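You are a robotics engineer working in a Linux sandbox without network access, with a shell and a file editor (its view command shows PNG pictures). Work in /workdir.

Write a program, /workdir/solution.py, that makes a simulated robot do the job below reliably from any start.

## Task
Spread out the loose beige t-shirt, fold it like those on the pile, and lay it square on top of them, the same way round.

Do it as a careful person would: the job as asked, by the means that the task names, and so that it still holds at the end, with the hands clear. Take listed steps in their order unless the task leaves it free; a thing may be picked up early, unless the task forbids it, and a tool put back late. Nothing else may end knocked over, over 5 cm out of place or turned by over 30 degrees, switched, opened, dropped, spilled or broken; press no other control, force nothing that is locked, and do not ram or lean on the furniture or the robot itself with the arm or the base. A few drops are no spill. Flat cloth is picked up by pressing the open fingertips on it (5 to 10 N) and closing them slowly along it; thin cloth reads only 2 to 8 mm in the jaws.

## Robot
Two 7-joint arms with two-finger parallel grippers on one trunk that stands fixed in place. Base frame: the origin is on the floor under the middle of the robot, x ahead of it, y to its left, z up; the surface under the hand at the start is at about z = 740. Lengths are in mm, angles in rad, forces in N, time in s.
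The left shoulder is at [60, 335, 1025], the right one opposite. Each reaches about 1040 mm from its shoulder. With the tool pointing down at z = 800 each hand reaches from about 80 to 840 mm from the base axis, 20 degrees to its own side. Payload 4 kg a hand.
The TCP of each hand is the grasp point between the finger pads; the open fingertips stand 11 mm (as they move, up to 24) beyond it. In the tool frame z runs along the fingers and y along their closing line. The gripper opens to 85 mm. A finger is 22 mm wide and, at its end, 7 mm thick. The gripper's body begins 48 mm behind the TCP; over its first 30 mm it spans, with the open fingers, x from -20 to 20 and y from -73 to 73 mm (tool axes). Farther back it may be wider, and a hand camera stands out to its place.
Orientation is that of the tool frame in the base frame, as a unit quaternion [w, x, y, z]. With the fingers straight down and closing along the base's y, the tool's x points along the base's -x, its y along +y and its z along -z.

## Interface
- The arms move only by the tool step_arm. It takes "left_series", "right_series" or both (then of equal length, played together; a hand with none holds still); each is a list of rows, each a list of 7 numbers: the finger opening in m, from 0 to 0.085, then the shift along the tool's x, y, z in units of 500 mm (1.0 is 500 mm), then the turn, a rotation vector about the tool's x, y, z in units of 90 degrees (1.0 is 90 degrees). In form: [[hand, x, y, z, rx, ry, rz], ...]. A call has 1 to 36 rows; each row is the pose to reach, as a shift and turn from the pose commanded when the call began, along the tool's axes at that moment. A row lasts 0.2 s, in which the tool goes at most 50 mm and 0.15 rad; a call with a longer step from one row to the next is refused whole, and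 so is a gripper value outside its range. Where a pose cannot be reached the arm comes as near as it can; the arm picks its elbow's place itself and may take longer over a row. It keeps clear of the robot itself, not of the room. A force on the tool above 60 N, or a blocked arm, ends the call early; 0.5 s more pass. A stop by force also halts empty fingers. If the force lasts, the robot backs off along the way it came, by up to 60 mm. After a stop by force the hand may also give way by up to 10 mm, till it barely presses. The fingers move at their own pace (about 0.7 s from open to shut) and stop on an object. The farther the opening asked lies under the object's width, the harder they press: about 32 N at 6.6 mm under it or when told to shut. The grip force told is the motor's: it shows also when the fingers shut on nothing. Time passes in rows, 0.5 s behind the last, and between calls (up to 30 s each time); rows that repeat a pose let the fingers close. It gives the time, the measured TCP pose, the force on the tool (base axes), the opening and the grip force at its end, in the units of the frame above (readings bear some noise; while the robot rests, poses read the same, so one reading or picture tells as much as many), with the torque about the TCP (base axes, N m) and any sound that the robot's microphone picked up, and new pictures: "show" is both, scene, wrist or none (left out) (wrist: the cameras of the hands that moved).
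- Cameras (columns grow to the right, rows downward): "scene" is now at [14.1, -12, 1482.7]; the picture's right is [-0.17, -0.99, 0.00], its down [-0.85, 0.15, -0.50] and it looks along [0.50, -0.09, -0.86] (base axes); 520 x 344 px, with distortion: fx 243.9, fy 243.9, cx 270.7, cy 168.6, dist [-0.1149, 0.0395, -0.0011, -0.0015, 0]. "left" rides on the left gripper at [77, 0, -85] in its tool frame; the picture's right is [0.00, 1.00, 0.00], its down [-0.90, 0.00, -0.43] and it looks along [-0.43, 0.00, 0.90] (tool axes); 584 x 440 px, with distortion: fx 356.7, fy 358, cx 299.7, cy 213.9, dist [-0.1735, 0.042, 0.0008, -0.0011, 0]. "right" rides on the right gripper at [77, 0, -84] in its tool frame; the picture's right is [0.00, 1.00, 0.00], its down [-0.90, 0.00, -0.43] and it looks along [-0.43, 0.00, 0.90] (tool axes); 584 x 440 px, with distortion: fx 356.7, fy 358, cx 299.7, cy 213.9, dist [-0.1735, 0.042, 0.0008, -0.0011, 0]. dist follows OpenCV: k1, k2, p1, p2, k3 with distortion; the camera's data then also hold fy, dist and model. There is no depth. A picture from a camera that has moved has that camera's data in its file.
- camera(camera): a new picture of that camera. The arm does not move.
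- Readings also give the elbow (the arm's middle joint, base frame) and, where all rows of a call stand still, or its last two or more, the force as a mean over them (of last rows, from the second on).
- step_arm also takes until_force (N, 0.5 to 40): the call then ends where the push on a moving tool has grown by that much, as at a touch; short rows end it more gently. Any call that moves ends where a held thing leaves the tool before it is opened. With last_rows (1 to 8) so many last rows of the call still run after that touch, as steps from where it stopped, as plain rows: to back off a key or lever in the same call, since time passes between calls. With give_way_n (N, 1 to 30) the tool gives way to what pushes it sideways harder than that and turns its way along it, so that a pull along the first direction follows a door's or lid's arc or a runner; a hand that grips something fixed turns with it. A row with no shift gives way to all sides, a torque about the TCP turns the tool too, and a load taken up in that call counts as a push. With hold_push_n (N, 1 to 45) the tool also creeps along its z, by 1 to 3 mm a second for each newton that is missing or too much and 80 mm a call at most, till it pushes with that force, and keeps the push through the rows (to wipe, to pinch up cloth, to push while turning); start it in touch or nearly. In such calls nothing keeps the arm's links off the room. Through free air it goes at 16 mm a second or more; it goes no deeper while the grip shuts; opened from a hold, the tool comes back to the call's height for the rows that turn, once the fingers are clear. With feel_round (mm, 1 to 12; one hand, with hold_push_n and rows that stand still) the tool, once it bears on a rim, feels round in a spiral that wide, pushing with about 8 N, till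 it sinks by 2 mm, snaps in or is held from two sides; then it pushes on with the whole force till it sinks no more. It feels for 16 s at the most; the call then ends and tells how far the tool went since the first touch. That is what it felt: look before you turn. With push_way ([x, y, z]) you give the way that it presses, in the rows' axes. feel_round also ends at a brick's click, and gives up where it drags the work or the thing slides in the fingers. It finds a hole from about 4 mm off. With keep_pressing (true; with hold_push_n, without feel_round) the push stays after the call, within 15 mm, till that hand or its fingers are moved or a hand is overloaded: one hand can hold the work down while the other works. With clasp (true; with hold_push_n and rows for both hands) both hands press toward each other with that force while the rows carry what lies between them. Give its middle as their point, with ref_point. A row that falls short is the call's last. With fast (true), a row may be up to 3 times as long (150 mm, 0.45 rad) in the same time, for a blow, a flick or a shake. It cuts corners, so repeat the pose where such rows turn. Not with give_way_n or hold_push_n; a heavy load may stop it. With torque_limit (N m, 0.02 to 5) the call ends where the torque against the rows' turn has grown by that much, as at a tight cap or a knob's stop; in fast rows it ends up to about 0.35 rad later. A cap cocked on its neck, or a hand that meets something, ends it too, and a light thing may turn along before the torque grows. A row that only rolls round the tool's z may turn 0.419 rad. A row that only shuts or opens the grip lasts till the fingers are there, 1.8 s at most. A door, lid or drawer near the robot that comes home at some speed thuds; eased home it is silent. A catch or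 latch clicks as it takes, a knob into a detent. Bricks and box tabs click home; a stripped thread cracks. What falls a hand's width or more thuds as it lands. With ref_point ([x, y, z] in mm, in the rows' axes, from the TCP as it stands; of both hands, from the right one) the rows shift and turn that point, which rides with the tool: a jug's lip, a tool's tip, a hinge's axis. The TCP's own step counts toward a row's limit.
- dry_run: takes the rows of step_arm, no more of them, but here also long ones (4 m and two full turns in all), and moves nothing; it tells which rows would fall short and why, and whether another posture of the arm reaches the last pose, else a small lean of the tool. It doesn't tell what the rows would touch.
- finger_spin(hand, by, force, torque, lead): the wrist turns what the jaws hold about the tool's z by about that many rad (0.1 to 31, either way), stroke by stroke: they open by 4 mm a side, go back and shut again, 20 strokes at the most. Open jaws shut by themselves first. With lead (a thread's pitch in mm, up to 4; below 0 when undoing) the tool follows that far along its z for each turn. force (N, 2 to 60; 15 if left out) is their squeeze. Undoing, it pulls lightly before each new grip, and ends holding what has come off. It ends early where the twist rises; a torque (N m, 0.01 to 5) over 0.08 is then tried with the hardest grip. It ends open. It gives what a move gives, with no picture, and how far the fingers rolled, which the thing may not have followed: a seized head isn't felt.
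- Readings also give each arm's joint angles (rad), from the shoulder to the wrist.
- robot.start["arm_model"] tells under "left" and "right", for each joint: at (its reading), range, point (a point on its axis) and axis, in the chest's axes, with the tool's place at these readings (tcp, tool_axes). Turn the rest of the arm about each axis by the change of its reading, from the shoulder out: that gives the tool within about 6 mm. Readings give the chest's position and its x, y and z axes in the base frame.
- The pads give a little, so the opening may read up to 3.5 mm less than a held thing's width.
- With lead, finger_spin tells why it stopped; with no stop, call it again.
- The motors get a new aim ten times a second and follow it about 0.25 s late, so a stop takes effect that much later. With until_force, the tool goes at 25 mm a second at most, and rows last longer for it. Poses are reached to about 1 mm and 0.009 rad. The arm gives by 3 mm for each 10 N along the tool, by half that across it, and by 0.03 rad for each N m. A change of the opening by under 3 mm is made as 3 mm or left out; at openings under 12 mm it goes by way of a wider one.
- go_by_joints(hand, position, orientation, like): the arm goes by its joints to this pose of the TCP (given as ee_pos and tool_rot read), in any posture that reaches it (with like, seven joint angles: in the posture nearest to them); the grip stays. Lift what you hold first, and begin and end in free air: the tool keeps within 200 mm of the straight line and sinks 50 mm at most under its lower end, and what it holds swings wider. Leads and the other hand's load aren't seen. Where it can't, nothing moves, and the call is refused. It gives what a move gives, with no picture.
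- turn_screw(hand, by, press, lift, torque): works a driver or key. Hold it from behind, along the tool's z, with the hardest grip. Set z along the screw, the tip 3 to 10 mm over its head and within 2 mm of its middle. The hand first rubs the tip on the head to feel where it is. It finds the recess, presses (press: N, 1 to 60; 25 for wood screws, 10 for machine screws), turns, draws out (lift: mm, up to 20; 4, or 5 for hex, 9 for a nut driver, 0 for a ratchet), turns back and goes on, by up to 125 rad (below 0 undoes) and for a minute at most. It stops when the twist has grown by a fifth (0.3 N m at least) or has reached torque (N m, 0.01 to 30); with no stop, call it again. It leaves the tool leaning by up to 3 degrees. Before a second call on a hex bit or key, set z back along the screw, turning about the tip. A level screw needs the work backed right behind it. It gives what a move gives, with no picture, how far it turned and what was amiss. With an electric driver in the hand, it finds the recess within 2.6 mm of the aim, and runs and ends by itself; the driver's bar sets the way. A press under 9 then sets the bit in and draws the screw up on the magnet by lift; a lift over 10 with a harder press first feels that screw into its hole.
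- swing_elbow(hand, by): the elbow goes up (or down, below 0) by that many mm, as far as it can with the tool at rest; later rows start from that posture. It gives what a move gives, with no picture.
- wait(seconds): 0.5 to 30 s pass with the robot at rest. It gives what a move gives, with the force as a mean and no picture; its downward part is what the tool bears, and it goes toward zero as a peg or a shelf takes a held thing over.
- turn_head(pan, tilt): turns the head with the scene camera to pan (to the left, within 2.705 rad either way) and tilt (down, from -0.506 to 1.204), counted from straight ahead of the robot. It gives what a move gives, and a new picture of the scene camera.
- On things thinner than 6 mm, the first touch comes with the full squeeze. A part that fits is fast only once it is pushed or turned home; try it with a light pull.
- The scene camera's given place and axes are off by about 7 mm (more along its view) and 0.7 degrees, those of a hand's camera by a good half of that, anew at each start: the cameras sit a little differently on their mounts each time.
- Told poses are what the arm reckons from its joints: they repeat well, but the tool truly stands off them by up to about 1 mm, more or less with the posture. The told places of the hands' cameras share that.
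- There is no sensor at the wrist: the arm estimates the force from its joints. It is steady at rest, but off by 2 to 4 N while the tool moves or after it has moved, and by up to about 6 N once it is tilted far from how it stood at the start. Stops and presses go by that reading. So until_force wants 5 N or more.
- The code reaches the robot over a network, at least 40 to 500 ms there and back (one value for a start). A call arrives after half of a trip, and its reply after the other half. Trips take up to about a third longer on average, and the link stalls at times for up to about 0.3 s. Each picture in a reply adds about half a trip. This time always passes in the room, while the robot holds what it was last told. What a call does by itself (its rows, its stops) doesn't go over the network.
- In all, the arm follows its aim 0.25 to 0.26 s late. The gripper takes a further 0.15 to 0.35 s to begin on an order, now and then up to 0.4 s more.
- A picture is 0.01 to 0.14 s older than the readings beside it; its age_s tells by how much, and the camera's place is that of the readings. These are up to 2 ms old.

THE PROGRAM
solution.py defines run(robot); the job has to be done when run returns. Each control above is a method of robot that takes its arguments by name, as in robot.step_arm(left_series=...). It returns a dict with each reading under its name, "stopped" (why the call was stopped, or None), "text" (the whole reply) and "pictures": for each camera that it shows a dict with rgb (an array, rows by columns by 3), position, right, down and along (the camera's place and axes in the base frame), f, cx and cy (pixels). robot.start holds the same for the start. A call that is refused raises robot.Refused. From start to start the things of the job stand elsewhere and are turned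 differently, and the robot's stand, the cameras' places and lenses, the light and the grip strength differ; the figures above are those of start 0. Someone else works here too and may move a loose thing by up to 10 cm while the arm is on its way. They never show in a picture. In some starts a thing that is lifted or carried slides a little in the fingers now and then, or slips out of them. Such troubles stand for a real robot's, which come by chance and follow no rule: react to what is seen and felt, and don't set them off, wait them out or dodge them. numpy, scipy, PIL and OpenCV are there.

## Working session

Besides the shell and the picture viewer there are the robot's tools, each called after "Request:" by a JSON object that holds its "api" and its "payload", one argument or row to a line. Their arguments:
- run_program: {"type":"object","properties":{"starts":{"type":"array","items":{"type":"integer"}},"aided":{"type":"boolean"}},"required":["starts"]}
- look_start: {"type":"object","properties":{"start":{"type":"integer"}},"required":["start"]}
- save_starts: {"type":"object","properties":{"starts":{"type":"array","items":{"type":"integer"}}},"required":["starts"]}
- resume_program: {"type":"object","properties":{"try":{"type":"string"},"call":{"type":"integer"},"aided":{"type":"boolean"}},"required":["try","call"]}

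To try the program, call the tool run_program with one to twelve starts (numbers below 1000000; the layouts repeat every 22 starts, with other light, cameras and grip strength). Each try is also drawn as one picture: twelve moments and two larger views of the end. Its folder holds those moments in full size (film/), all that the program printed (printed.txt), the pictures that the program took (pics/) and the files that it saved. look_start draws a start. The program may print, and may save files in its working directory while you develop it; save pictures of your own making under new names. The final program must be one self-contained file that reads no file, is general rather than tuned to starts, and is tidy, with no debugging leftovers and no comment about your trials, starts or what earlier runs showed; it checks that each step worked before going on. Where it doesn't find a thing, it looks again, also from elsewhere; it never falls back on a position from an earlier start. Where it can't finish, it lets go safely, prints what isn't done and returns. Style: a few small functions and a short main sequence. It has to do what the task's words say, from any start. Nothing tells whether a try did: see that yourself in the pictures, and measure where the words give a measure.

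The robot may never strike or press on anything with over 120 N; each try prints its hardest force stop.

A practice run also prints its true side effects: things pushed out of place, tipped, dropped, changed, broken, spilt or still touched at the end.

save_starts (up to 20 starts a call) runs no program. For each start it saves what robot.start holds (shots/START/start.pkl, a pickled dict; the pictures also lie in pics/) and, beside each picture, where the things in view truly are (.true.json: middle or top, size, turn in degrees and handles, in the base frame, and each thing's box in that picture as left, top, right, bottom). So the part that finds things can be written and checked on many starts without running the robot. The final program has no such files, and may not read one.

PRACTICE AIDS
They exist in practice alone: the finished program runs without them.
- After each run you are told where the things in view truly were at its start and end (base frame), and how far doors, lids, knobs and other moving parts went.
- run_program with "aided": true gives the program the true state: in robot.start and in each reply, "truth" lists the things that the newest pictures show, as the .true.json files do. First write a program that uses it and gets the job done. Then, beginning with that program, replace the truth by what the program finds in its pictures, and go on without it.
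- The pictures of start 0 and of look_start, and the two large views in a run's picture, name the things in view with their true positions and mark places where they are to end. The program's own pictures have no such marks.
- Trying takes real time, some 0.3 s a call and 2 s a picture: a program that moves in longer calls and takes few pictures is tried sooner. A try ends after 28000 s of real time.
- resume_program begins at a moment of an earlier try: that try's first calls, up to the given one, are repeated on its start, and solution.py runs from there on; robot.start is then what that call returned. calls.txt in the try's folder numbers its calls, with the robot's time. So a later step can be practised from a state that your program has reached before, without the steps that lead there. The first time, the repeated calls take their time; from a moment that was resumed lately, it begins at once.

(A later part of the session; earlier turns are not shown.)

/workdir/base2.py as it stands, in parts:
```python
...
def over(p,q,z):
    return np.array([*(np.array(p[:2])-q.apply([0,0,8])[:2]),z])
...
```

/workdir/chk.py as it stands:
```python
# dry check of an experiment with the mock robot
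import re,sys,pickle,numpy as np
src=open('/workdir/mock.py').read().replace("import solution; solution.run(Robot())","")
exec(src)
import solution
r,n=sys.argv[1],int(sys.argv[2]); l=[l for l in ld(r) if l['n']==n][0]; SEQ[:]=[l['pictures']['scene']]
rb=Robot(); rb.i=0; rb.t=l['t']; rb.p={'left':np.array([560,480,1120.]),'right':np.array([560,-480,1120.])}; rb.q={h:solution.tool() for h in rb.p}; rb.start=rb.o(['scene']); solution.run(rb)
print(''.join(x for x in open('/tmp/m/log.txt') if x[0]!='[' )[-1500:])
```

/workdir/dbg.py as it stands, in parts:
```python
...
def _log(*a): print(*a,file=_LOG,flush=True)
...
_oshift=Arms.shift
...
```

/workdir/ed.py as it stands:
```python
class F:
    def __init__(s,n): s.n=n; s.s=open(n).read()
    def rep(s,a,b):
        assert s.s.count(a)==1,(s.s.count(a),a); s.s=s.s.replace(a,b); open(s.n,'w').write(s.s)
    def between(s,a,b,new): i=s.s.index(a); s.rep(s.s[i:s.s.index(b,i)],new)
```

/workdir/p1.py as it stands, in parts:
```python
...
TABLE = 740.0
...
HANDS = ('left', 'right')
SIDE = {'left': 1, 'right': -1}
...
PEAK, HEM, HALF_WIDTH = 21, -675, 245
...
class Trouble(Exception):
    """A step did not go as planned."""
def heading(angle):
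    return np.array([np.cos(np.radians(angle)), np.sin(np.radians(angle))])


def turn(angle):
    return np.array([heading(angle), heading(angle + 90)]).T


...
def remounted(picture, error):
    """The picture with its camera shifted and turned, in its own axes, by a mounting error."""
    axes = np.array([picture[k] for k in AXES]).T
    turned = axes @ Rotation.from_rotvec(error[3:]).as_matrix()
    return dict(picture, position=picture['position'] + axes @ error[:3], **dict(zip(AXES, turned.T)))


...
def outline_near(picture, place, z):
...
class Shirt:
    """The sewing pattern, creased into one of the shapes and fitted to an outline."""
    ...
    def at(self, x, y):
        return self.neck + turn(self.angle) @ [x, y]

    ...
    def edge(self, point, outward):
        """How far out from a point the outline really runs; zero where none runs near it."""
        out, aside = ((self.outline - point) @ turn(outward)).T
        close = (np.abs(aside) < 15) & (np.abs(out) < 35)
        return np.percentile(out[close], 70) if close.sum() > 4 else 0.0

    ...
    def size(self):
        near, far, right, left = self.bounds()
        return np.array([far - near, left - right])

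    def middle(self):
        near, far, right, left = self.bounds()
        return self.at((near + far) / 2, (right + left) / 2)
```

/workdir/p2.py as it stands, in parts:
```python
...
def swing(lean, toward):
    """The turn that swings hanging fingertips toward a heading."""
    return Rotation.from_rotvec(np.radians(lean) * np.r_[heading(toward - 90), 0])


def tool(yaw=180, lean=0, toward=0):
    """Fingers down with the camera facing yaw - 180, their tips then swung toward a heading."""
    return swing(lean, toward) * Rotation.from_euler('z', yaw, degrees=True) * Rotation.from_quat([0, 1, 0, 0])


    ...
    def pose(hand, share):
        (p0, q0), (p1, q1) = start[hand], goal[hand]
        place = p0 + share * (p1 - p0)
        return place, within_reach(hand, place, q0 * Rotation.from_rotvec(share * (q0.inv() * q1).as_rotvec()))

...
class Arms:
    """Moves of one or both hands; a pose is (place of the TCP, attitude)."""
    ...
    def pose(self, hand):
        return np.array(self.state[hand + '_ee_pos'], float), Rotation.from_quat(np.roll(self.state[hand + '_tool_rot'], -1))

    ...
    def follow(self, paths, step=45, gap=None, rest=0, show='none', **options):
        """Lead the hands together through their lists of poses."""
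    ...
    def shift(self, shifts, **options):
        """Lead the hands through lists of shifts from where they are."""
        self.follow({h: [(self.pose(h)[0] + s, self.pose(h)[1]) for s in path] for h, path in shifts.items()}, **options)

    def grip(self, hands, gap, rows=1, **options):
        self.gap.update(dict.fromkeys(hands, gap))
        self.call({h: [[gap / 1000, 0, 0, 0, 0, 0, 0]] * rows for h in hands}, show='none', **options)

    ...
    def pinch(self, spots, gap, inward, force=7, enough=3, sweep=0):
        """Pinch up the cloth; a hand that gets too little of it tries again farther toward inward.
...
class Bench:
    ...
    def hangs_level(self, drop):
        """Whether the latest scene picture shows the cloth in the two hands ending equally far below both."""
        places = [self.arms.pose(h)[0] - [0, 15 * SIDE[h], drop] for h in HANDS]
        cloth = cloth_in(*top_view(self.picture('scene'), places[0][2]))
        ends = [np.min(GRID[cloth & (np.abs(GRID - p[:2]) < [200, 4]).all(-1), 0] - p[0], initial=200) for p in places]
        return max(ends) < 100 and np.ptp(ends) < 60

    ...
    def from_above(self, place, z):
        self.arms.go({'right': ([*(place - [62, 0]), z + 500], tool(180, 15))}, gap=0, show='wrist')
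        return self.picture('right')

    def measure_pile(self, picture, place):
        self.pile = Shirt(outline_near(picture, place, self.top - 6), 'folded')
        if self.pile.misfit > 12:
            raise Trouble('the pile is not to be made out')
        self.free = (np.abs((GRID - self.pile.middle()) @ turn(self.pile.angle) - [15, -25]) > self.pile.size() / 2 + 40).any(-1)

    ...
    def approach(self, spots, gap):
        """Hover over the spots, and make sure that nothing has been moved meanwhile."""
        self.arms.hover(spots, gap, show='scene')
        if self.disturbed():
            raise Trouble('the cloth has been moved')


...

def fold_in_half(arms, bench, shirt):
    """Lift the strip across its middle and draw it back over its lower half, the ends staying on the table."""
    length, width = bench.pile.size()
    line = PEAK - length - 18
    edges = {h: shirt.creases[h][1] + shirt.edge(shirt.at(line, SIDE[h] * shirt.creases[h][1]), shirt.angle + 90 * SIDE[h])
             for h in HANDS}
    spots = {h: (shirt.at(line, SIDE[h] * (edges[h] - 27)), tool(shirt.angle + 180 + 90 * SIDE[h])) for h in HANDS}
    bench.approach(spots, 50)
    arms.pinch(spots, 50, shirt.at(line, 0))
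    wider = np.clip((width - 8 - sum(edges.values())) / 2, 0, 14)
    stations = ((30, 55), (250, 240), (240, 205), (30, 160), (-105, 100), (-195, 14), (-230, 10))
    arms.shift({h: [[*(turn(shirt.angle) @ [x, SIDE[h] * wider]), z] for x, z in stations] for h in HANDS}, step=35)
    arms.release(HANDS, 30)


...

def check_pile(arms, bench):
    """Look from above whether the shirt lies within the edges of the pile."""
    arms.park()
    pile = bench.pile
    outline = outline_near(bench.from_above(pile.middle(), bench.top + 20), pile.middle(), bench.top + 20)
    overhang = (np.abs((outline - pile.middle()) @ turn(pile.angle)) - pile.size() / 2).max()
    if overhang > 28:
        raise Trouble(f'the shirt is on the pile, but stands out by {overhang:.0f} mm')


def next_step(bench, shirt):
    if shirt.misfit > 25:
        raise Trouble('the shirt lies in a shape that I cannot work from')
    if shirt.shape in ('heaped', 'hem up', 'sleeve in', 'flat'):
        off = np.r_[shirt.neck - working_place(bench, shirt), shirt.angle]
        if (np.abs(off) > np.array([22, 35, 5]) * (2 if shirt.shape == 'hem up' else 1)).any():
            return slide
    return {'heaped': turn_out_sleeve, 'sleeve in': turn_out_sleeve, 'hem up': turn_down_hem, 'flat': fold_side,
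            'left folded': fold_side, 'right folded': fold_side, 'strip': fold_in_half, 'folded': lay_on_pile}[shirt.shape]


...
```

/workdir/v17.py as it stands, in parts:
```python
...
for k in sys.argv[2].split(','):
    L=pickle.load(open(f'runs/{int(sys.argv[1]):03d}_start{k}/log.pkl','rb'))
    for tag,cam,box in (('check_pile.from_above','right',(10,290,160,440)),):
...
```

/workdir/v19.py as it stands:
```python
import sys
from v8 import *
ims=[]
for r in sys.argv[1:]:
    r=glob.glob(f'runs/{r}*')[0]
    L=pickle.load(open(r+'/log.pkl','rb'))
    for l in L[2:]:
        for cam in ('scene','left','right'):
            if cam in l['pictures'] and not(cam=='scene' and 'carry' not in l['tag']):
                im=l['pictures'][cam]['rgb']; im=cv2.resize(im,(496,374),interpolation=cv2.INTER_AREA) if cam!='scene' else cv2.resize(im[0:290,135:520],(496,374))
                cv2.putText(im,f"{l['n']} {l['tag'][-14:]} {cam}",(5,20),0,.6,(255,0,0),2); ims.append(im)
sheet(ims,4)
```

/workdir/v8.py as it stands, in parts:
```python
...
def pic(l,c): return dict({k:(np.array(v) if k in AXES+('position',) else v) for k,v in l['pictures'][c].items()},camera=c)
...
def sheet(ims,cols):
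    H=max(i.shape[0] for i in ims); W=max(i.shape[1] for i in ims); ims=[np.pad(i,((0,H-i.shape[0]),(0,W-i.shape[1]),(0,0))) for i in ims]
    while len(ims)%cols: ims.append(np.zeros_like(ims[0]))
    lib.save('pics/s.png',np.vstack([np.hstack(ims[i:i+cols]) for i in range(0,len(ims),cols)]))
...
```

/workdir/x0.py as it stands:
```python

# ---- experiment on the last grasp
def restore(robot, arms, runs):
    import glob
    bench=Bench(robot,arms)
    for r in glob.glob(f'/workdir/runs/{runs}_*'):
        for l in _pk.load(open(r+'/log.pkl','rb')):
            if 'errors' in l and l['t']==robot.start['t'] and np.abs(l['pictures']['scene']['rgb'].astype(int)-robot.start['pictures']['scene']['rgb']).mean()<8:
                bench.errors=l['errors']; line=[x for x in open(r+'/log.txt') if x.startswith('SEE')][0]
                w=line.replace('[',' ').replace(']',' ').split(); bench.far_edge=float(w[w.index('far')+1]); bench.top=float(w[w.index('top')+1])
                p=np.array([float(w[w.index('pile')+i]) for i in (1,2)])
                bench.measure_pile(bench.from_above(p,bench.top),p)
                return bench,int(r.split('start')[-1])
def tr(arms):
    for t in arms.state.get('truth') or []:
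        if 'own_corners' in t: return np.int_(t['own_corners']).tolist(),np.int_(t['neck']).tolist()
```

View /workdir/pics/s1.png

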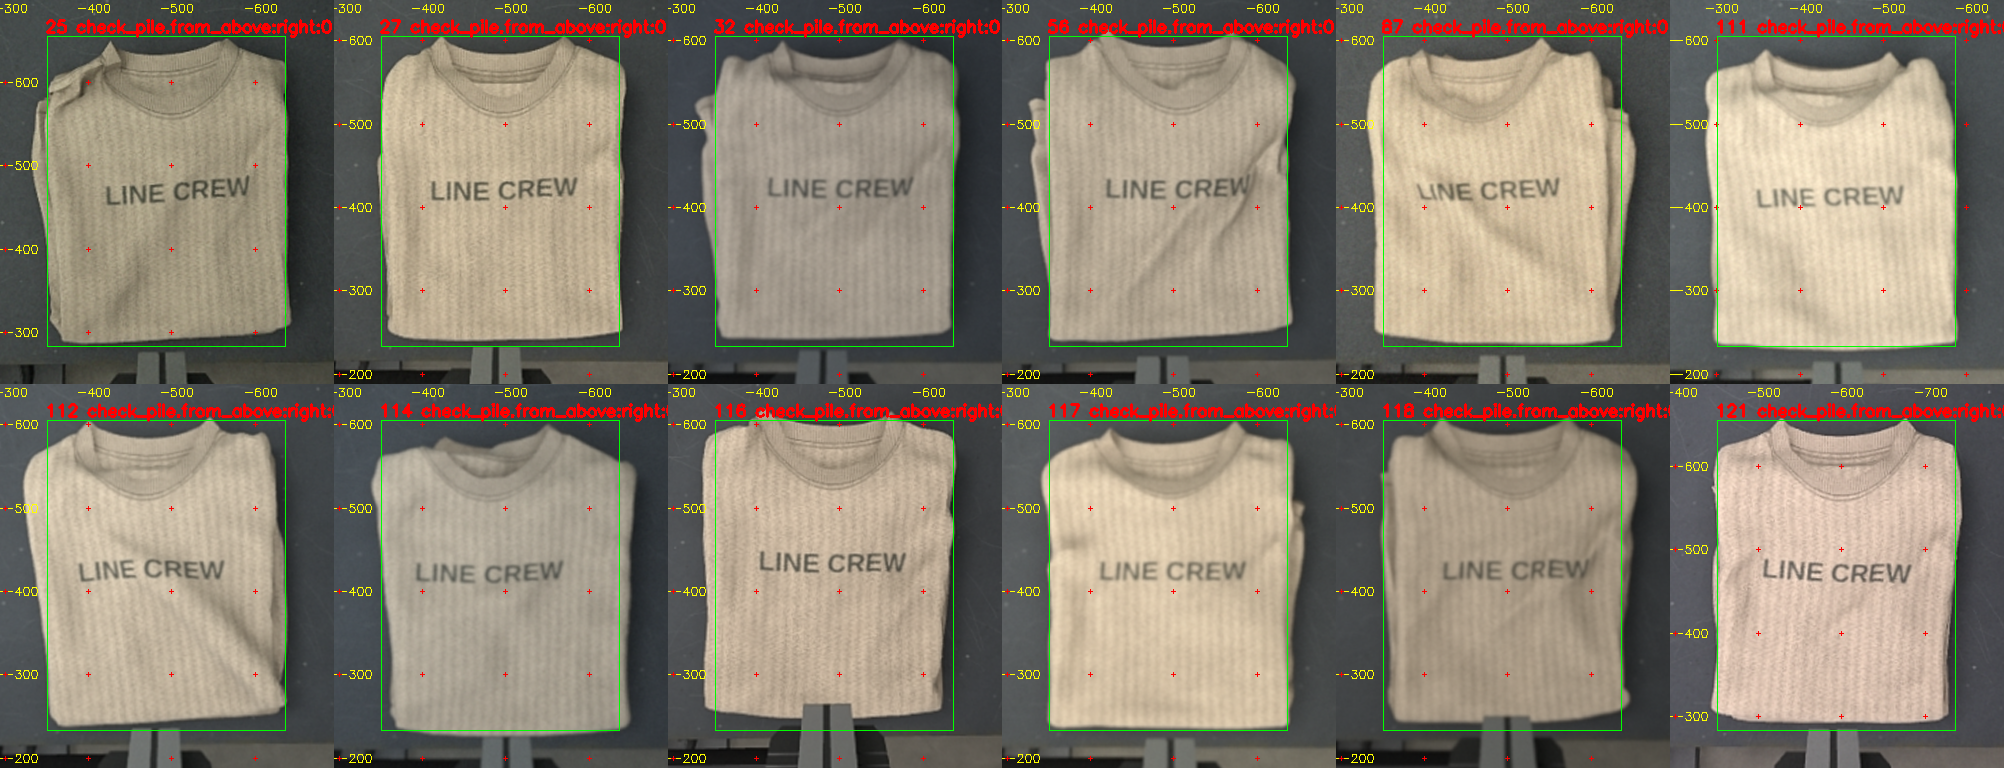

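View /workdir/pics/s2.png

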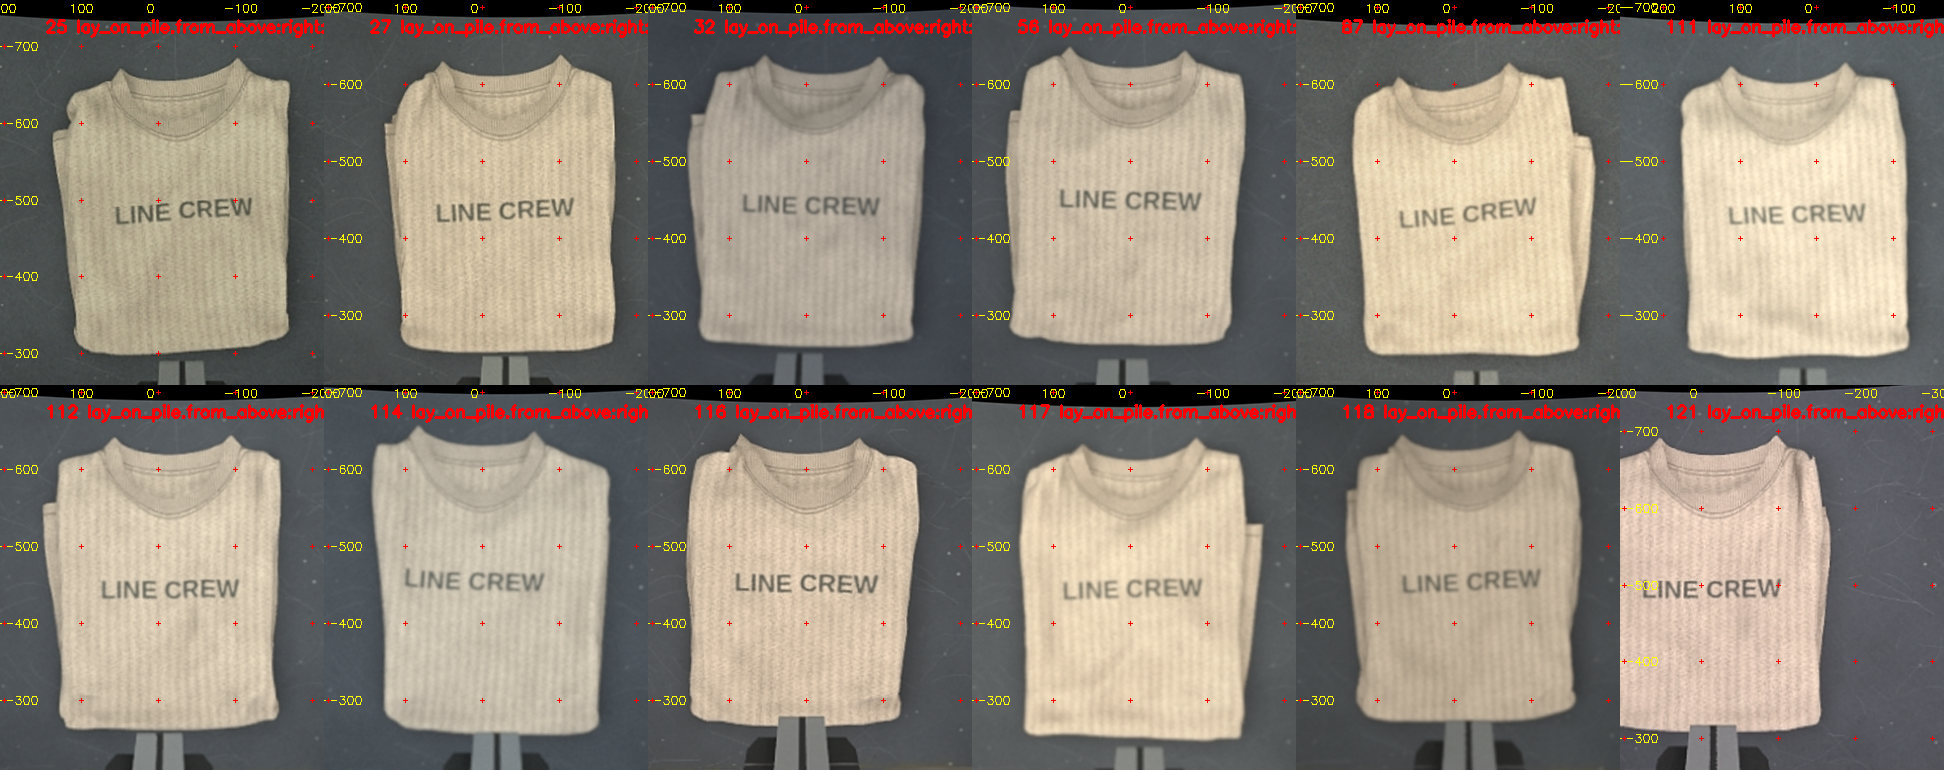

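View /workdir/pics/s.png

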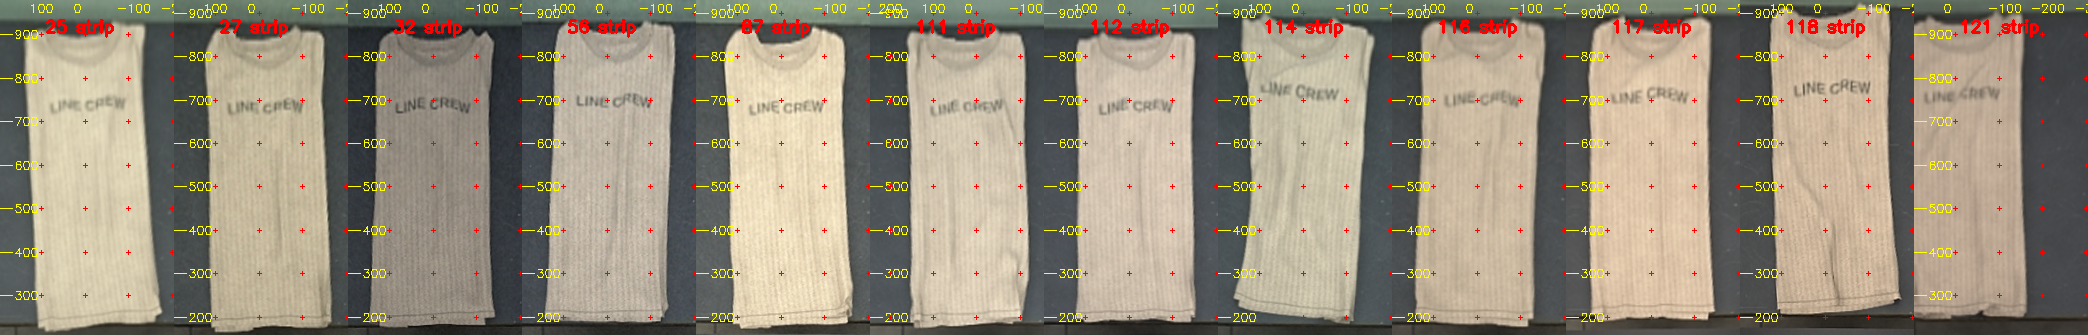

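```bash
cd /workdir && cat > v20.py <<'E'
import sys,re
from v8 import *
M={'030':{25:18,27:17,32:20,56:17,87:-25,111:0,112:20,114:0,116:0,117:-22,118:15,121:-10},'027':{56:-20,58:-10,60:14,61:0,63:0,64:9,66:15,69:0,79:8,81:0,84:-7,87:-27}}
def poses(r,key,i=-1):
    line=[x for x in open(r+'/log.txt') if key in x][i]; return np.array([eval(x) for x in re.findall(r'[lr]:(\[[^]]*\])',line)],float),re.findall(r' g([\d.]+)',line)
for run in M:
  for k,m in M[run].items():
    r=f'runs/{run}_start{k}'; L=pickle.load(open(r+'/log.pkl','rb')); l=[l for l in L if l['tag']=='strip'][0]; E=l['errors']
    p=remounted(pic(l,'scene'),E['scene']); H,g=poses(r,'fold_in_half.pinch.grip'); H2,g2=poses(r,'fold_in_half.shift')
    c=H[:,:2].mean(0); o=outline_near(p,c,748); d=H[0]-H[1]; a=np.degrees(np.arctan2(-d[0],d[1])); q=(o-c)@turn(a)
    e=lambda x,s:np.median(q[(np.abs(q[:,0]-x)<25)&(q[:,1]*s>60),1])
    Y=np.array([[e(x,s) for x in (280,140,0,-140,-270)] for s in (1,-1)])
    w=remounted(pic([l for l in L if l['tag']=='lay_on_pile.from_above'][1],'right'),E['right']); o2=outline_near(w,c+[-50,0],752); c2=H2[:,:2].mean(0); q2=(o2-c2)@turn(a)
    n=q2[(q2[:,0]<30)&(np.abs(q2[:,1])<100)]; fa=np.degrees(np.arctan(-np.polyfit(n[:,1],n[:,0],1)[0]))
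    far=q2[q2[:,0]>320]; 
    e2=lambda x,s:np.median(q2[(np.abs(q2[:,0]-x)<8)&(q2[:,1]*s>60),1])
    print(run,f'{k:3d} seen {m:4d} pred L {Y[0,4]-Y[0,0]:4.0f} R {Y[1,0]-Y[1,4]:4.0f} widths',np.int_(Y[0]-Y[1]),'mid',np.int_(Y.mean(0)),f'fold angle {fa:5.1f} x {n[:,0].mean():4.0f}',g,g2,'after L',np.int_([e2(x,1) for x in (20,140,250,312)]),'R',np.int_([e2(x,-1) for x in (20,140,250,312)]))
E
python v20.py 2>&1 | grep -v Warn
```

```text
Traceback (most recent call last):
  File "/workdir/v20.py", line 9, in <module>
    p=remounted(pic(l,'scene'),E['scene']); H,g=poses(r,'fold_in_half.pinch.grip'); H2,g2=poses(r,'fold_in_half.shift')
                                                                                          ~~~~~^^^^^^^^^^^^^^^^^^^^^^^^
  File "/workdir/v20.py", line 5, in poses
    line=[x for x in open(r+'/log.txt') if key in x][i]; return np.array([eval(x) for x in re.findall(r'[lr]:(\[[^]]*\])',line)],float),re.findall(r' g([\d.]+)',line)
         ~~~~~~~~~~~~~~~~~~~~~~~~~~~~~~~~~~~~~~~~~~~^^^
IndexError: list index out of range
```

```bash
cd /workdir && sed -i "s/if key in x\]/if key in x.replace('_shift.','')]/" v20.py && python v20.py 2>&1 | grep -v Warn | tr -d "'"
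```

```text
Traceback (most recent call last):
  File "/workdir/v20.py", line 14, in <module>
    n=q2[(q2[:,0]<30)&(np.abs(q2[:,1])<100)]; fa=np.degrees(np.arctan(-np.polyfit(n[:,1],n[:,0],1)[0]))
                                                                       ~~~~~~~~~~^^^^^^^^^^^^^^^^^
TypeError: expected non-empty vector for x
```

```bash
cd /workdir && python - <<'E'
from ed import F
f=F('v20.py')
f.rep("n=q2[(q2[:,0]<30)&(np.abs(q2[:,1])<100)]; fa=np.degrees(np.arctan(-np.polyfit(n[:,1],n[:,0],1)[0]))","n=q2[(q2[:,0]<30)&(np.abs(q2[:,1])<112)]; fa=np.degrees(np.arctan(-np.polyfit(n[:,1],n[:,0],1)[0])) if len(n)>5 else np.nan")
E
python -W ignore v20.py 2>&1 | tr -d "'" | sed 's/-9223372036854775808/?/g'
```

```text
030  25 seen   18 pred L    9 R   -0 widths [268 263 266 267 276] mid [-5 -1  0  1  0] fold angle   nan x   -9 [4.8, 5.2] [3.2, 4.8] after L [142 145 154 130] R [-131 -139 -148 -153]
030  27 seen   17 pred L    3 R   -2 widths [270 262 267 273 270] mid [0 0 0 1 1] fold angle   nan x  nan [3.7, 5.2] [3.3, 4.8] after L [137 141 149 127] R [-136 -136 -144 -142]
030  32 seen   20 pred L    7 R    6 widths [266 260 263 270 279] mid [0 1 0 1 0] fold angle   nan x  nan [6.1, 3.7] [5.4, 3.7] after L [135 146 154 124] R [-134 -143 -148 -145]
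030  56 seen   17 pred L   -4 R    0 widths [275 266 269 266 271] mid [ 0  0  0  0 -1] fold angle   nan x  -10 [5.9, 3.1] [5.6, 3.1] after L [141 149 152 132] R [-136 -140 -147 -145]
030  87 seen  -25 pred L   -2 R   -2 widths [278 262 267 271 274] mid [-1  0  0  1 -1] fold angle   nan x  nan [5.2, 6.5] [5.2, 3.1] after L [143 144 149 143] R [-132 -154 -160 -130]
030 111 seen    0 pred L   -1 R  -16 widths [275 265 269 270 258] mid [ 0  0  0 -1  7] fold angle   nan x  nan [4.2, 5.3] [4.2, 5.3] after L [145 147 149 146] R [-136 -138 -138 -127]
030 112 seen   20 pred L   -1 R   -3 widths [276 266 267 270 272] mid [0 0 0 0 0] fold angle   nan x   -9 [4.0, 4.0] [4.0, 4.0] after L [139 144 157 136] R [-138 -139 -144 -147]
030 114 seen    0 pred L  -10 R  -14 widths [288 259 247 252 264] mid [12  3  0  2 14] fold angle   nan x  nan [4.5, 6.5] [4.0, 5.2] after L [140 146 161 163] R [-133 -138 -140 -139]
030 116 seen    0 pred L   -7 R   -6 widths [277 261 262 262 264] mid [-2  0  0  1 -3] fold angle   4.0 x   -5 [4.3, 4.0] [4.3, 3.7] after L [138 141 144 138] R [-129 -136 -149 -143]
030 117 seen  -22 pred L   -1 R    5 widths [274 270 272 277 278] mid [-3  0  0 -1 -6] fold angle   nan x  -13 [7.2, 4.0] [7.2, 4.0] after L [139 140 145 139] R [-140 -153 -162 -138]
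030 118 seen   15 pred L    6 R    1 widths [269 260 262 267 275] mid [-6 -2  0 -1 -3] fold angle  12.9 x  -11 [3.4, 7.2] [3.4, 3.0] after L [142 142 146 127] R [-134 -145 -151 -146]
030 121 seen  -10 pred L   -9 R    1 widths [278 264 272 274 270] mid [-2 -2  0 -2 -7] fold angle   nan x  nan [7.1, 4.7] [6.8, 4.7] after L [135 139 142 138] R [-136 -144 -149 -135]
027  56 seen  -20 pred L  -24 R  -12 widths [260 240 236 232 224] mid [ -3  -1   0  -6 -10] fold angle   nan x  nan [3.6, 4.8] [3.6, 2.5] after L [128 128 136 134] R [-126 -129 -147 -127]
027  58 seen  -10 pred L   -0 R    6 widths [260 254 254 262 266] mid [ 2  1  1 -1 -1] fold angle   1.7 x   -6 [5.3, 4.6] [4.9, 4.2] after L [140 145 153 137] R [-137 -129 -140 -127]
027  60 seen   14 pred L   -3 R   -9 widths [273 260 256 257 262] mid [-2  0  0  1  0] fold angle   nan x  -11 [4.4, 3.2] [4.4, 3.2] after L [140 138 147 131] R [-141 -139 -146 -150]
027  61 seen    0 pred L  -10 R   -6 widths [270 255 255 254 254] mid [ 0 -1  0  0 -2] fold angle   nan x  -10 [5.9, 3.3] [3.3, 3.3] after L [137 133 141 138] R [-136 -134 -142 -137]
027  63 seen    0 pred L    1 R   -3 widths [268 256 260 260 265] mid [-3 -2  0  0 -1] fold angle   nan x  nan [5.2, 3.6] [5.2, 3.6] after L [134 137 142 132] R [-137 -140 -148 -136]
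027  64 seen    9 pred L   -3 R   -1 widths [269 253 257 260 265] mid [-1  0  1  0 -3] fold angle   nan x  -14 [5.9, 3.6] [5.2, 3.6] after L [135 136 145 136] R [-132 -131 -144 -143]
027  66 seen   15 pred L    1 R   -3 widths [262 252 256 258 260] mid [-2  0  0  0  0] fold angle   nan x  nan [5.6, 4.5] [4.8, 4.5] after L [139 140 151 132] R [-134 -133 -136 -137]
027  69 seen    0 pred L   -4 R  -10 widths [272 256 252 255 258] mid [-3 -2  0  2  0] fold angle   nan x  nan [3.5, 6.1] [3.5, 3.8] after L [138 134 138 140] R [-133 -140 -143 -143]
027  79 seen    8 pred L    5 R   -4 widths [267 253 257 258 268] mid [-4 -1  0  0  0] fold angle   nan x  -12 [3.8, 4.5] [3.8, 3.8] after L [134 137 140 125] R [-137 -140 -151 -148]
027  81 seen    0 pred L   -4 R  -10 widths [269 253 249 253 255] mid [2 0 0 1 5] fold angle   nan x  -11 [4.3, 4.3] [4.1, 4.3] after L [140 139 143 142] R [-135 -132 -135 -131]
027  84 seen   -7 pred L   -5 R    3 widths [271 259 259 266 270] mid [-1 -1  0  0 -6] fold angle   nan x  nan [6.5, 3.5] [6.5, 3.5] after L [136 139 146 141] R [-135 -134 -135 -136]
027  87 seen  -27 pred L    2 R    5 widths [265 251 258 259 272] mid [-1  0  0  0 -3] fold angle   nan x  -13 [3.9, 6.5] [4.4, 4.4] after L [137 144 146 137] R [-132 -151 -154 -132]
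```

```bash
cd /workdir && cp p2.py p2_030.py && python - <<'E'
from ed import F
f=F('p2.py')
f.between("def fold_in_half(","def check_pile",'''def scooping(hand, angle):
    """The attitude in which a hand's outer finger gets under a side edge."""
    return tool(180 + angle, 25, angle - 90 * SIDE[hand])


def scoop(arms, bench, shirt, x, **options):
    """Take the shirt by both side edges, with all its layers, at that distance along it."""
    spots = {}
    for hand in HANDS:
        spot, outward = shirt.at(x, SIDE[hand] * shirt.creases[hand][1]), shirt.angle + 90 * SIDE[hand]
        spots[hand] = (spot + (shirt.edge(spot, outward) - 10) * heading(outward), scooping(hand, shirt.angle))
    bench.approach(spots, 50)
    arms.pinch(spots, 50, (spots['left'][0] + spots['right'][0]) / 2, force=6, **options)


def comb_out(arms, angle):
    """Let go of the side edges, and stroke them flat on the way out."""
    arms.grip(HANDS, 30)
    arms.shift({h: [[*(out * heading(angle + 90 * SIDE[h])), up] for out, up in ((35, 5), (60, 60))] for h in HANDS}, step=15)


def fold_in_half(arms, bench, shirt):
    """Lift the strip across its middle and draw it back over its lower half, the ends staying on the table."""
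    scoop(arms, bench, shirt, PEAK - bench.pile.size()[0] + 15, sweep=5)
    stations = ((30, 55), (240, 250), (230, 215), (20, 170), (-115, 105), (-195, 24), (-225, 18))
    arms.shift({h: [[*(turn(shirt.angle) @ [x, 7 * SIDE[h]]), z] for x, z in stations] for h in HANDS}, step=35)
    comb_out(arms, shirt.angle)


def lay_on_pile(arms, bench, shirt):
    """Scoop the folded shirt up below its shoulders, hem included, and lay it on the pile from its near edge on."""
    bench.measure_pile(bench.from_above(bench.pile.middle(), bench.top), bench.pile.middle())
    place, pile, top = shirt.middle(), bench.pile, bench.top
    shirt = Shirt(outline_near(bench.from_above(place, TABLE + 20), place, TABLE + 12), 'folded')
    length = shirt.creases['end'][1]
    hang = np.clip(-HEM - length - 75, length - 105, length - 70)
    scoop(arms, bench, shirt, hang - length, sweep=22, enough=5)
    own = {h: (arms.pose(h)[0][:2] - shirt.middle()) @ turn(shirt.angle) + [0, 8 * SIDE[h]] for h in HANDS}

    def carry(over, stations, **options):
        """A station is: how far short of its place over that shirt a hand is, how high, and how far it tips the collar up."""
        arms.follow({h: [([*(over.middle() + turn(over.angle) @ (own[h] - [back, 0])), z],
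                          swing(tip, over.angle) * scooping(h, over.angle))
                         for back, z, tip in stations] for h in HANDS}, step=28, **options)

    lift = [(15, TABLE + 70, 10), (0.6 * hang, TABLE + 20 + 0.85 * hang, 30), (0.7 * hang, top + 100 + hang, 38)]
    carry(shirt, lift, show='scene')
    if not bench.hangs_level(hang):
        carry(shirt, [lift[1], (15, TABLE + 100, 38), (5, TABLE + 45, 23)])
        raise Trouble('a hand does not hold all layers')
    carry(pile, [(hang - 16, top + 100 + hang, 38), (hang - 16, top + 22 + hang, 38),
                 (0.5 * hang, top + 22 + 0.7 * hang, 38), (14, top + 97, 38), (1, top + 47, 23)])
    comb_out(arms, pile.angle)


''')
E
cat > x4.py <<'E'
def _shift(a,shifts,**o):
    if _sys._getframe(1).f_code.co_name=='fold_in_half':
        P={h:[(a.pose(h)[0]+s,a.pose(h)[1]) for s in path] for h,path in shifts.items()}
        a.follow({h:p[:2] for h,p in P.items()},show='both',**o); _PICS[-1]['tag']='carry top'; a.follow({h:p[2:] for h,p in P.items()},show='both',**o); _PICS[-1]['tag']='carry end'
    else: _oshift(a,shifts,**o)
Arms.shift=_shift
def _main(robot):
    arms=Arms(robot); bench,k=restore(robot,arms,'030'); _log('START',k,_tm.ctime())
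    fold_in_half(arms,bench,bench.shirt()); s=bench.shirt(); p=s.middle()
    s=Shirt(outline_near(bench.from_above(p, TABLE + 20), p, TABLE + 12), 'folded'); _PICS[-1]['tag']='end'; _log('SIZE',s.size(),s.angle,s.misfit)
E
grep -B1 "SEE strip" runs/030_start87/log.txt | cut -c1-60; cat p1.py p2.py dbg.py x0.py x4.py > solution.py; N=$(grep -B1 "SEE strip" runs/030_start87/log.txt | head -1 | sed 's/^\[\([0-9]*\)\].*/\1/'); python chk.py 030_start87 $N 2>&1 | tail -6 | cut -c1-150; sed -n "${N}p" runs/030_start87/calls.txt
```

```text
[104] shirt.cloth_patches t=265.9 real=1 l:[560, 480, 1120] 
SEE strip 4.8 [852.3  -4. ] 1.9 {'left': 134, 'right': 136, 
START 87 Thu Dec 24 21:24:11 2026
SEE strip 4.8 [852.3  -4. ] 1.9 {'left': 134, 'right': 136, 'end': 672} far 898.0 top 768.0 pile [ 418.9 -477.4] [350.9 294.3] -0.2
SEE strip 4.8 [852.3  -4. ] 1.9 {'left': 134, 'right': 136, 'end': 672} far 898.0 top 768.0 pile [ 418.9 -477.4] [350.9 294.3] -0.2
SIZE [411.  264.9] 1.6225799699141183 3.469724387911655

104 265.9 s turn_head
```

Request:
{"api": "resume_program", "payload": {
  "try": "030_start87",
  "call": 104
}}

```text
start 87: the program ran to its end; ended at 313 s after 20 calls; force stops 0; side effects: none; picture: runs/031_start87/film.png
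truly, at the start (base frame, mm): beige t-shirt middle [448.0, 28.0, 745.0], its own corners (two of the hem, then the upper outer ends) [[490.0, 359.0, 748.0], [685.0, -97.0, 742.0], [400.0, -133.0, 752.0], [534.0, 344.0, 741.0]], the middle of its top edge [633.0, -29.0, 742.0], 54% lying open; folded beige t-shirt middle [419.0, -494.0, 769.0], turned -89.0 degrees; folded beige t-shirt middle [436.0, -489.0, 749.0], turned -91.0 degrees
truly, at the end (base frame, mm): beige t-shirt middle [447.0, -19.0, 754.0], its own corners (two of the hem, then the upper outer ends) [[569.0, 50.0, 748.0], [563.0, -66.0, 748.0], [591.0, -64.0, 741.0], [555.0, 21.0, 750.0]], the middle of its top edge [618.0, -8.0, 742.0], 31% lying open; blue laundry tote middle [695.0, 550.0, 782.0], turned 0.0 degrees
```

```bash
cd /workdir; sed -i 's/im\[0:290,135:520\]/im[0:290,80:465]/' v19.py; python v19.py 031; sed 's/J\[[^]]*\]//g' runs/031_start87/log.txt | grep -E "fold_in|SEE|SIZE|carry|_shift|CRASH" | cut -c1-150
```

```text
SEE strip 4.7 [852.   -4.2] 1.9 {'left': 134, 'right': 136, 'end': 672} far 898.0 top 768.0 pile [ 421.4 -491.1] [359.8 280.6] 0.6
[5] fold_in_half.scoop.approach.hover t=276.5 real=2 l:[524, 113, 813] F[0, 0, 1] g50.4  r:[532, -142, 816] F[0, -1, 0] g50.4  
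[6] fold_in_half.scoop.pinch.press.hover t=278.5 real=1 l:[524, 112, 780] F[1, 0, 2] g50.4  r:[533, -141, 780] F[0, -1, 1] g50.4  
[7] fold_in_half.scoop.pinch.press.grip t=280.0 real=3 l:[525, 110, 775] F[-2, 2, 0] g50.4  r:[533, -139, 773] F[0, 0, 1] g50.4  
[8] fold_in_half.scoop.pinch._shift.shift t=280.9 real=2 l:[525, 104, 773] F[-3, 2, 0] g50.4  r:[533, -133, 772] F[0, 0, 1] g50.4  
[9] fold_in_half.scoop.pinch.grip t=282.8 real=9 l:[525, 102, 770] F[-4, 5, 9] g28.3  r:[533, -132, 769] F[-3, -3, 9] g28.3  
[10] fold_in_half.scoop.pinch.grip t=285.4 real=17 l:[525, 99, 768] F[0, 1, 8] g5.7  r:[533, -128, 765] F[0, -1, 8] g3.9  
[11] fold_in_half._shift t=288.3 real=23 l:[765, 114, 1014] F[0, 0, 2] g5.7  r:[774, -124, 1009] F[0, 0, -1] g3.6  
[12] fold_in_half._shift t=293.3 real=32 l:[301, 97, 784] F[2, -2, 3] g5.7  r:[309, -141, 784] F[1, 0, 2] g3.6  
[13] fold_in_half.comb_out.grip t=295.1 real=11 l:[301, 97, 784] F[-2, 0, 0] g29.6  r:[309, -141, 784] F[-1, -1, 2] g29.6  
[14] fold_in_half.comb_out._shift.shift t=297.8 real=10 l:[299, 157, 844] F[-2, 1, 1] g29.6  r:[311, -201, 843] F[0, -1, 1] g29.6  
SEE folded 10.2 [621.3  -9.5] 2.6 {'left': 157, 'right': 155, 'end': 351} far 898.0 top 768.0 pile [ 421.4 -491.1] [359.8 280.6] 0.6
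SIZE [362.9 311.9] 5.48219724498656 9.425866239267865
```

View /workdir/pics/s.png

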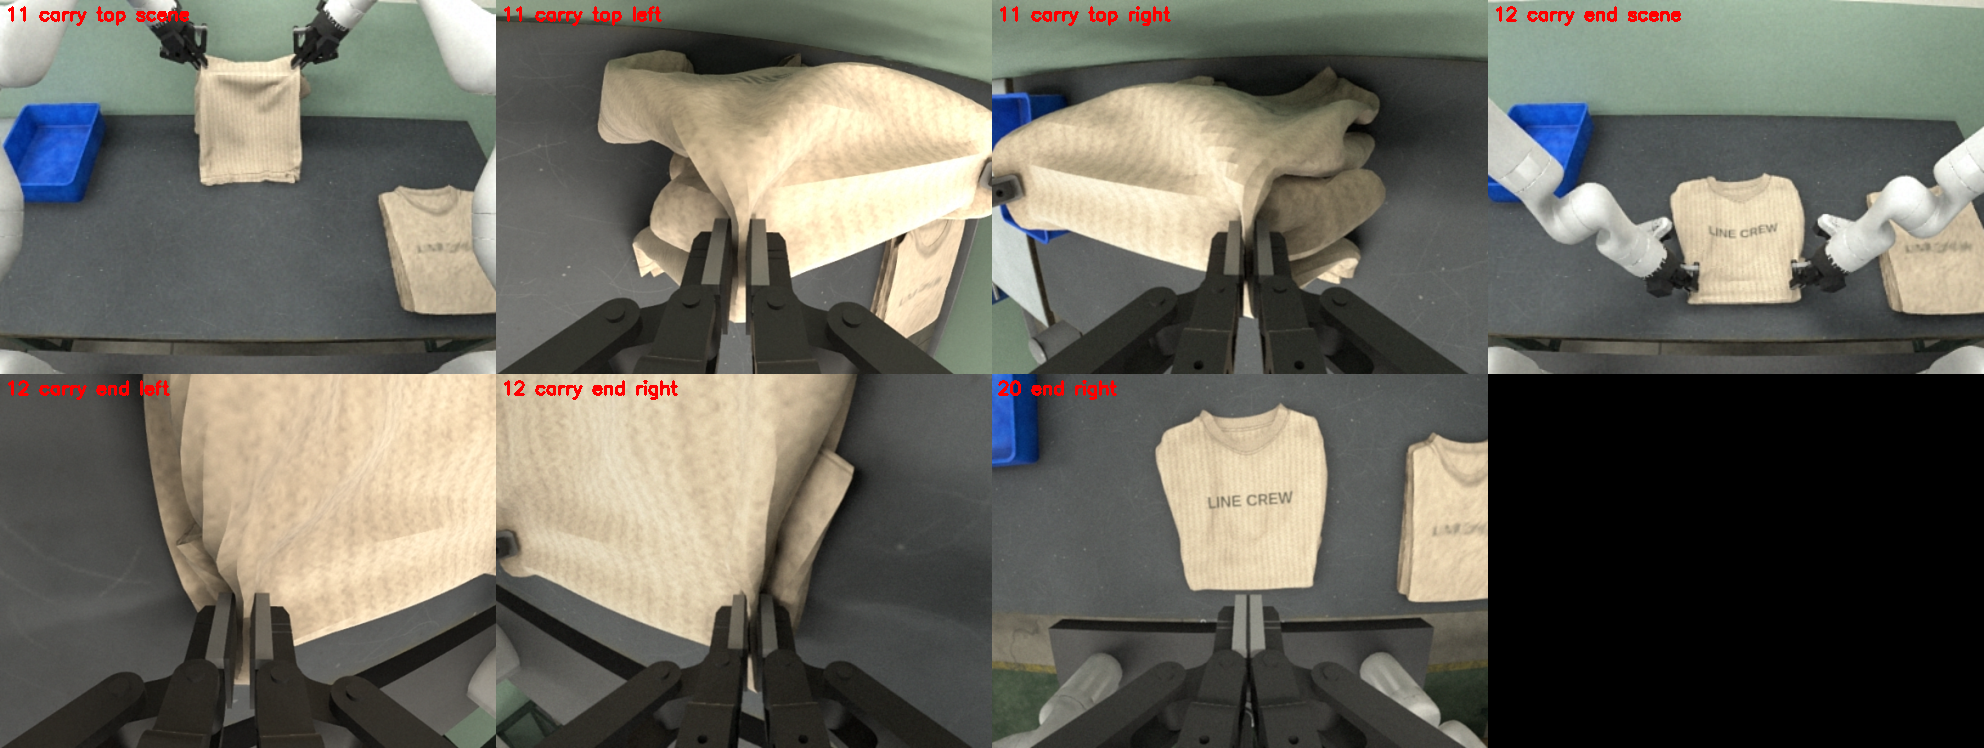

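```bash
cd /workdir && python - <<'E'
from ed import F
f=F('p2.py')
f.rep("((30, 55), (240, 250), (230, 215), (20, 170), (-115, 105), (-195, 24), (-225, 18))","((30, 55), (240, 185), (230, 170), (20, 140), (-150, 100), (-235, 26), (-260, 18))")
E
cat p1.py p2.py dbg.py x0.py x4.py > solution.py
```

```text
(no output)
```

Request:
{"api": "resume_program", "payload": {
  "try": "030_start87",
  "call": 104
}}

```text
start 87: the program ran to its end; ended at 311 s after 20 calls; force stops 0; side effects: none; picture: runs/032_start87/film.png
truly, at the start (base frame, mm): beige t-shirt middle [448.0, 28.0, 745.0], its own corners (two of the hem, then the upper outer ends) [[490.0, 359.0, 748.0], [685.0, -97.0, 742.0], [400.0, -133.0, 752.0], [534.0, 344.0, 741.0]], the middle of its top edge [633.0, -29.0, 742.0], 54% lying open; folded beige t-shirt middle [419.0, -494.0, 769.0], turned -89.0 degrees; folded beige t-shirt middle [436.0, -489.0, 749.0], turned -91.0 degrees
truly, at the end (base frame, mm): beige t-shirt middle [403.0, -21.0, 754.0], its own corners (two of the hem, then the upper outer ends) [[533.0, 44.0, 753.0], [524.0, -69.0, 745.0], [484.0, 49.0, 760.0], [466.0, -72.0, 752.0]], the middle of its top edge [579.0, -8.0, 743.0], 29% lying open; blue laundry tote middle [695.0, 550.0, 782.0], turned 0.0 degrees
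```

```bash
cd /workdir; python v19.py 032; sed 's/J\[[^]]*\]//g' runs/032_start87/log.txt | grep -E "pinch.grip|SEE f|SIZE|half._shift|CRASH" | cut -c1-150
```

```text
[9] fold_in_half.scoop.pinch.grip t=282.5 real=8 l:[526, 101, 769] F[-3, 3, 6] g28.3  r:[533, -132, 769] F[-1, -1, 3] g28.3  
[10] fold_in_half.scoop.pinch.grip t=284.5 real=10 l:[526, 98, 768] F[-1, 0, 7] g5.7  r:[534, -127, 768] F[-1, 0, 7] g3.9  
[11] fold_in_half._shift t=287.4 real=20 l:[766, 114, 950] F[-1, 2, -1] g5.2  r:[774, -127, 949] F[0, 1, 0] g3.6  
[12] fold_in_half._shift t=292.3 real=39 l:[265, 97, 786] F[1, 0, 2] g5.2  r:[274, -144, 787] F[1, 1, 3] g3.6  
SEE folded 4.5 [581.4  -9. ] 2.1 {'left': 135, 'right': 149, 'end': 351} far 898.0 top 768.0 pile [ 420.6 -490.9] [359.2 280.6] 0.5
SIZE [368.4 283.5] 2.1129293074346704 4.015195223001067
```

View /workdir/pics/s.png

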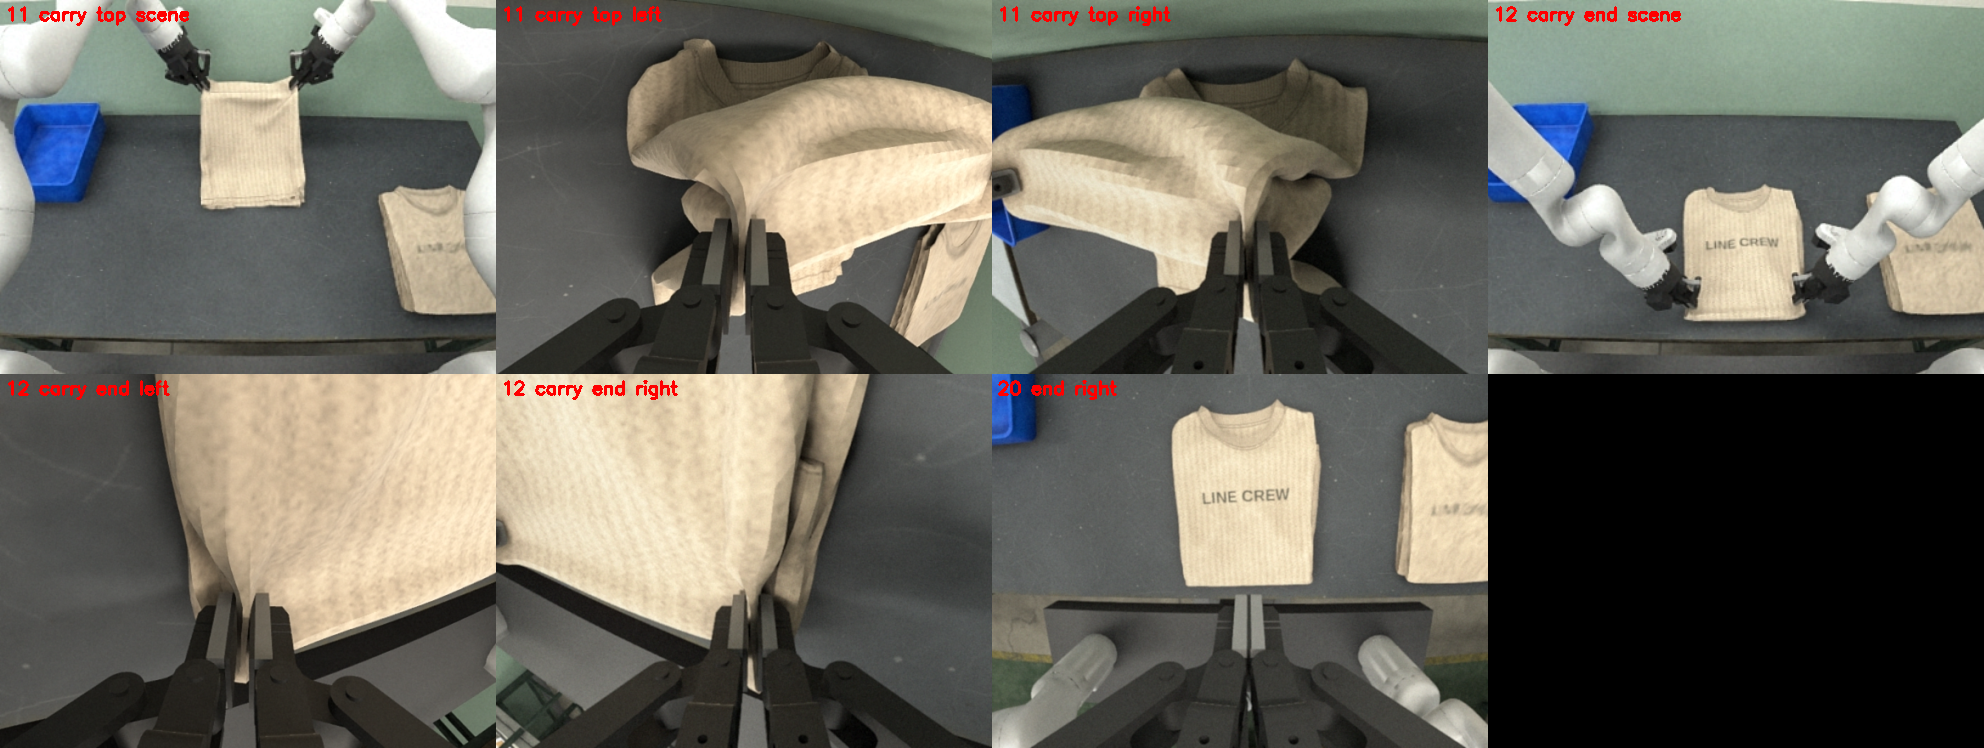

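```bash
cd /workdir && cat > v21.py <<'E'
import sys
from v8 import *
ims=[]
for k in sys.argv[2].split(','):
    L=pickle.load(open(f'runs/{int(sys.argv[1]):03d}_start{k}/log.pkl','rb')); i=[i for i,l in enumerate(L) if l['tag']=='flat'][-1]
    for l in L[i:]:
        if l['tag'] in ('flat','sidetop','left folded','right folded','strip'):
            im=cv2.resize(l['pictures']['scene']['rgb'][50:250,150:400],None,fx=1.55,fy=1.55,interpolation=cv2.INTER_CUBIC); cv2.putText(im,k+' '+l['tag'],(5,20),0,.6,(255,0,0),2); ims.append(im)
sheet(ims,5)
E
python v21.py 30 114,118,111,112; grep SEE runs/030_start114/log.txt | cut -c1-80 | sed -n 4,7p
```

```text
SEE flat 16.9 [782.4 -47. ] -2.4 {'end': 600} far 896.0 top 764.0 pile [ 418.3 -
SEE flat 14.7 [856.5 -13. ] -2.0 {'end': 652} far 896.0 top 764.0 pile [ 418.3 -
SEE left folded 11.9 [867.8  22. ] -4.1 {'left': 90, 'end': 660} far 896.0 top 7
SEE strip 7.7 [869.9  -9.8] -2.4 {'left': 110, 'right': 155, 'end': 663} far 896
```

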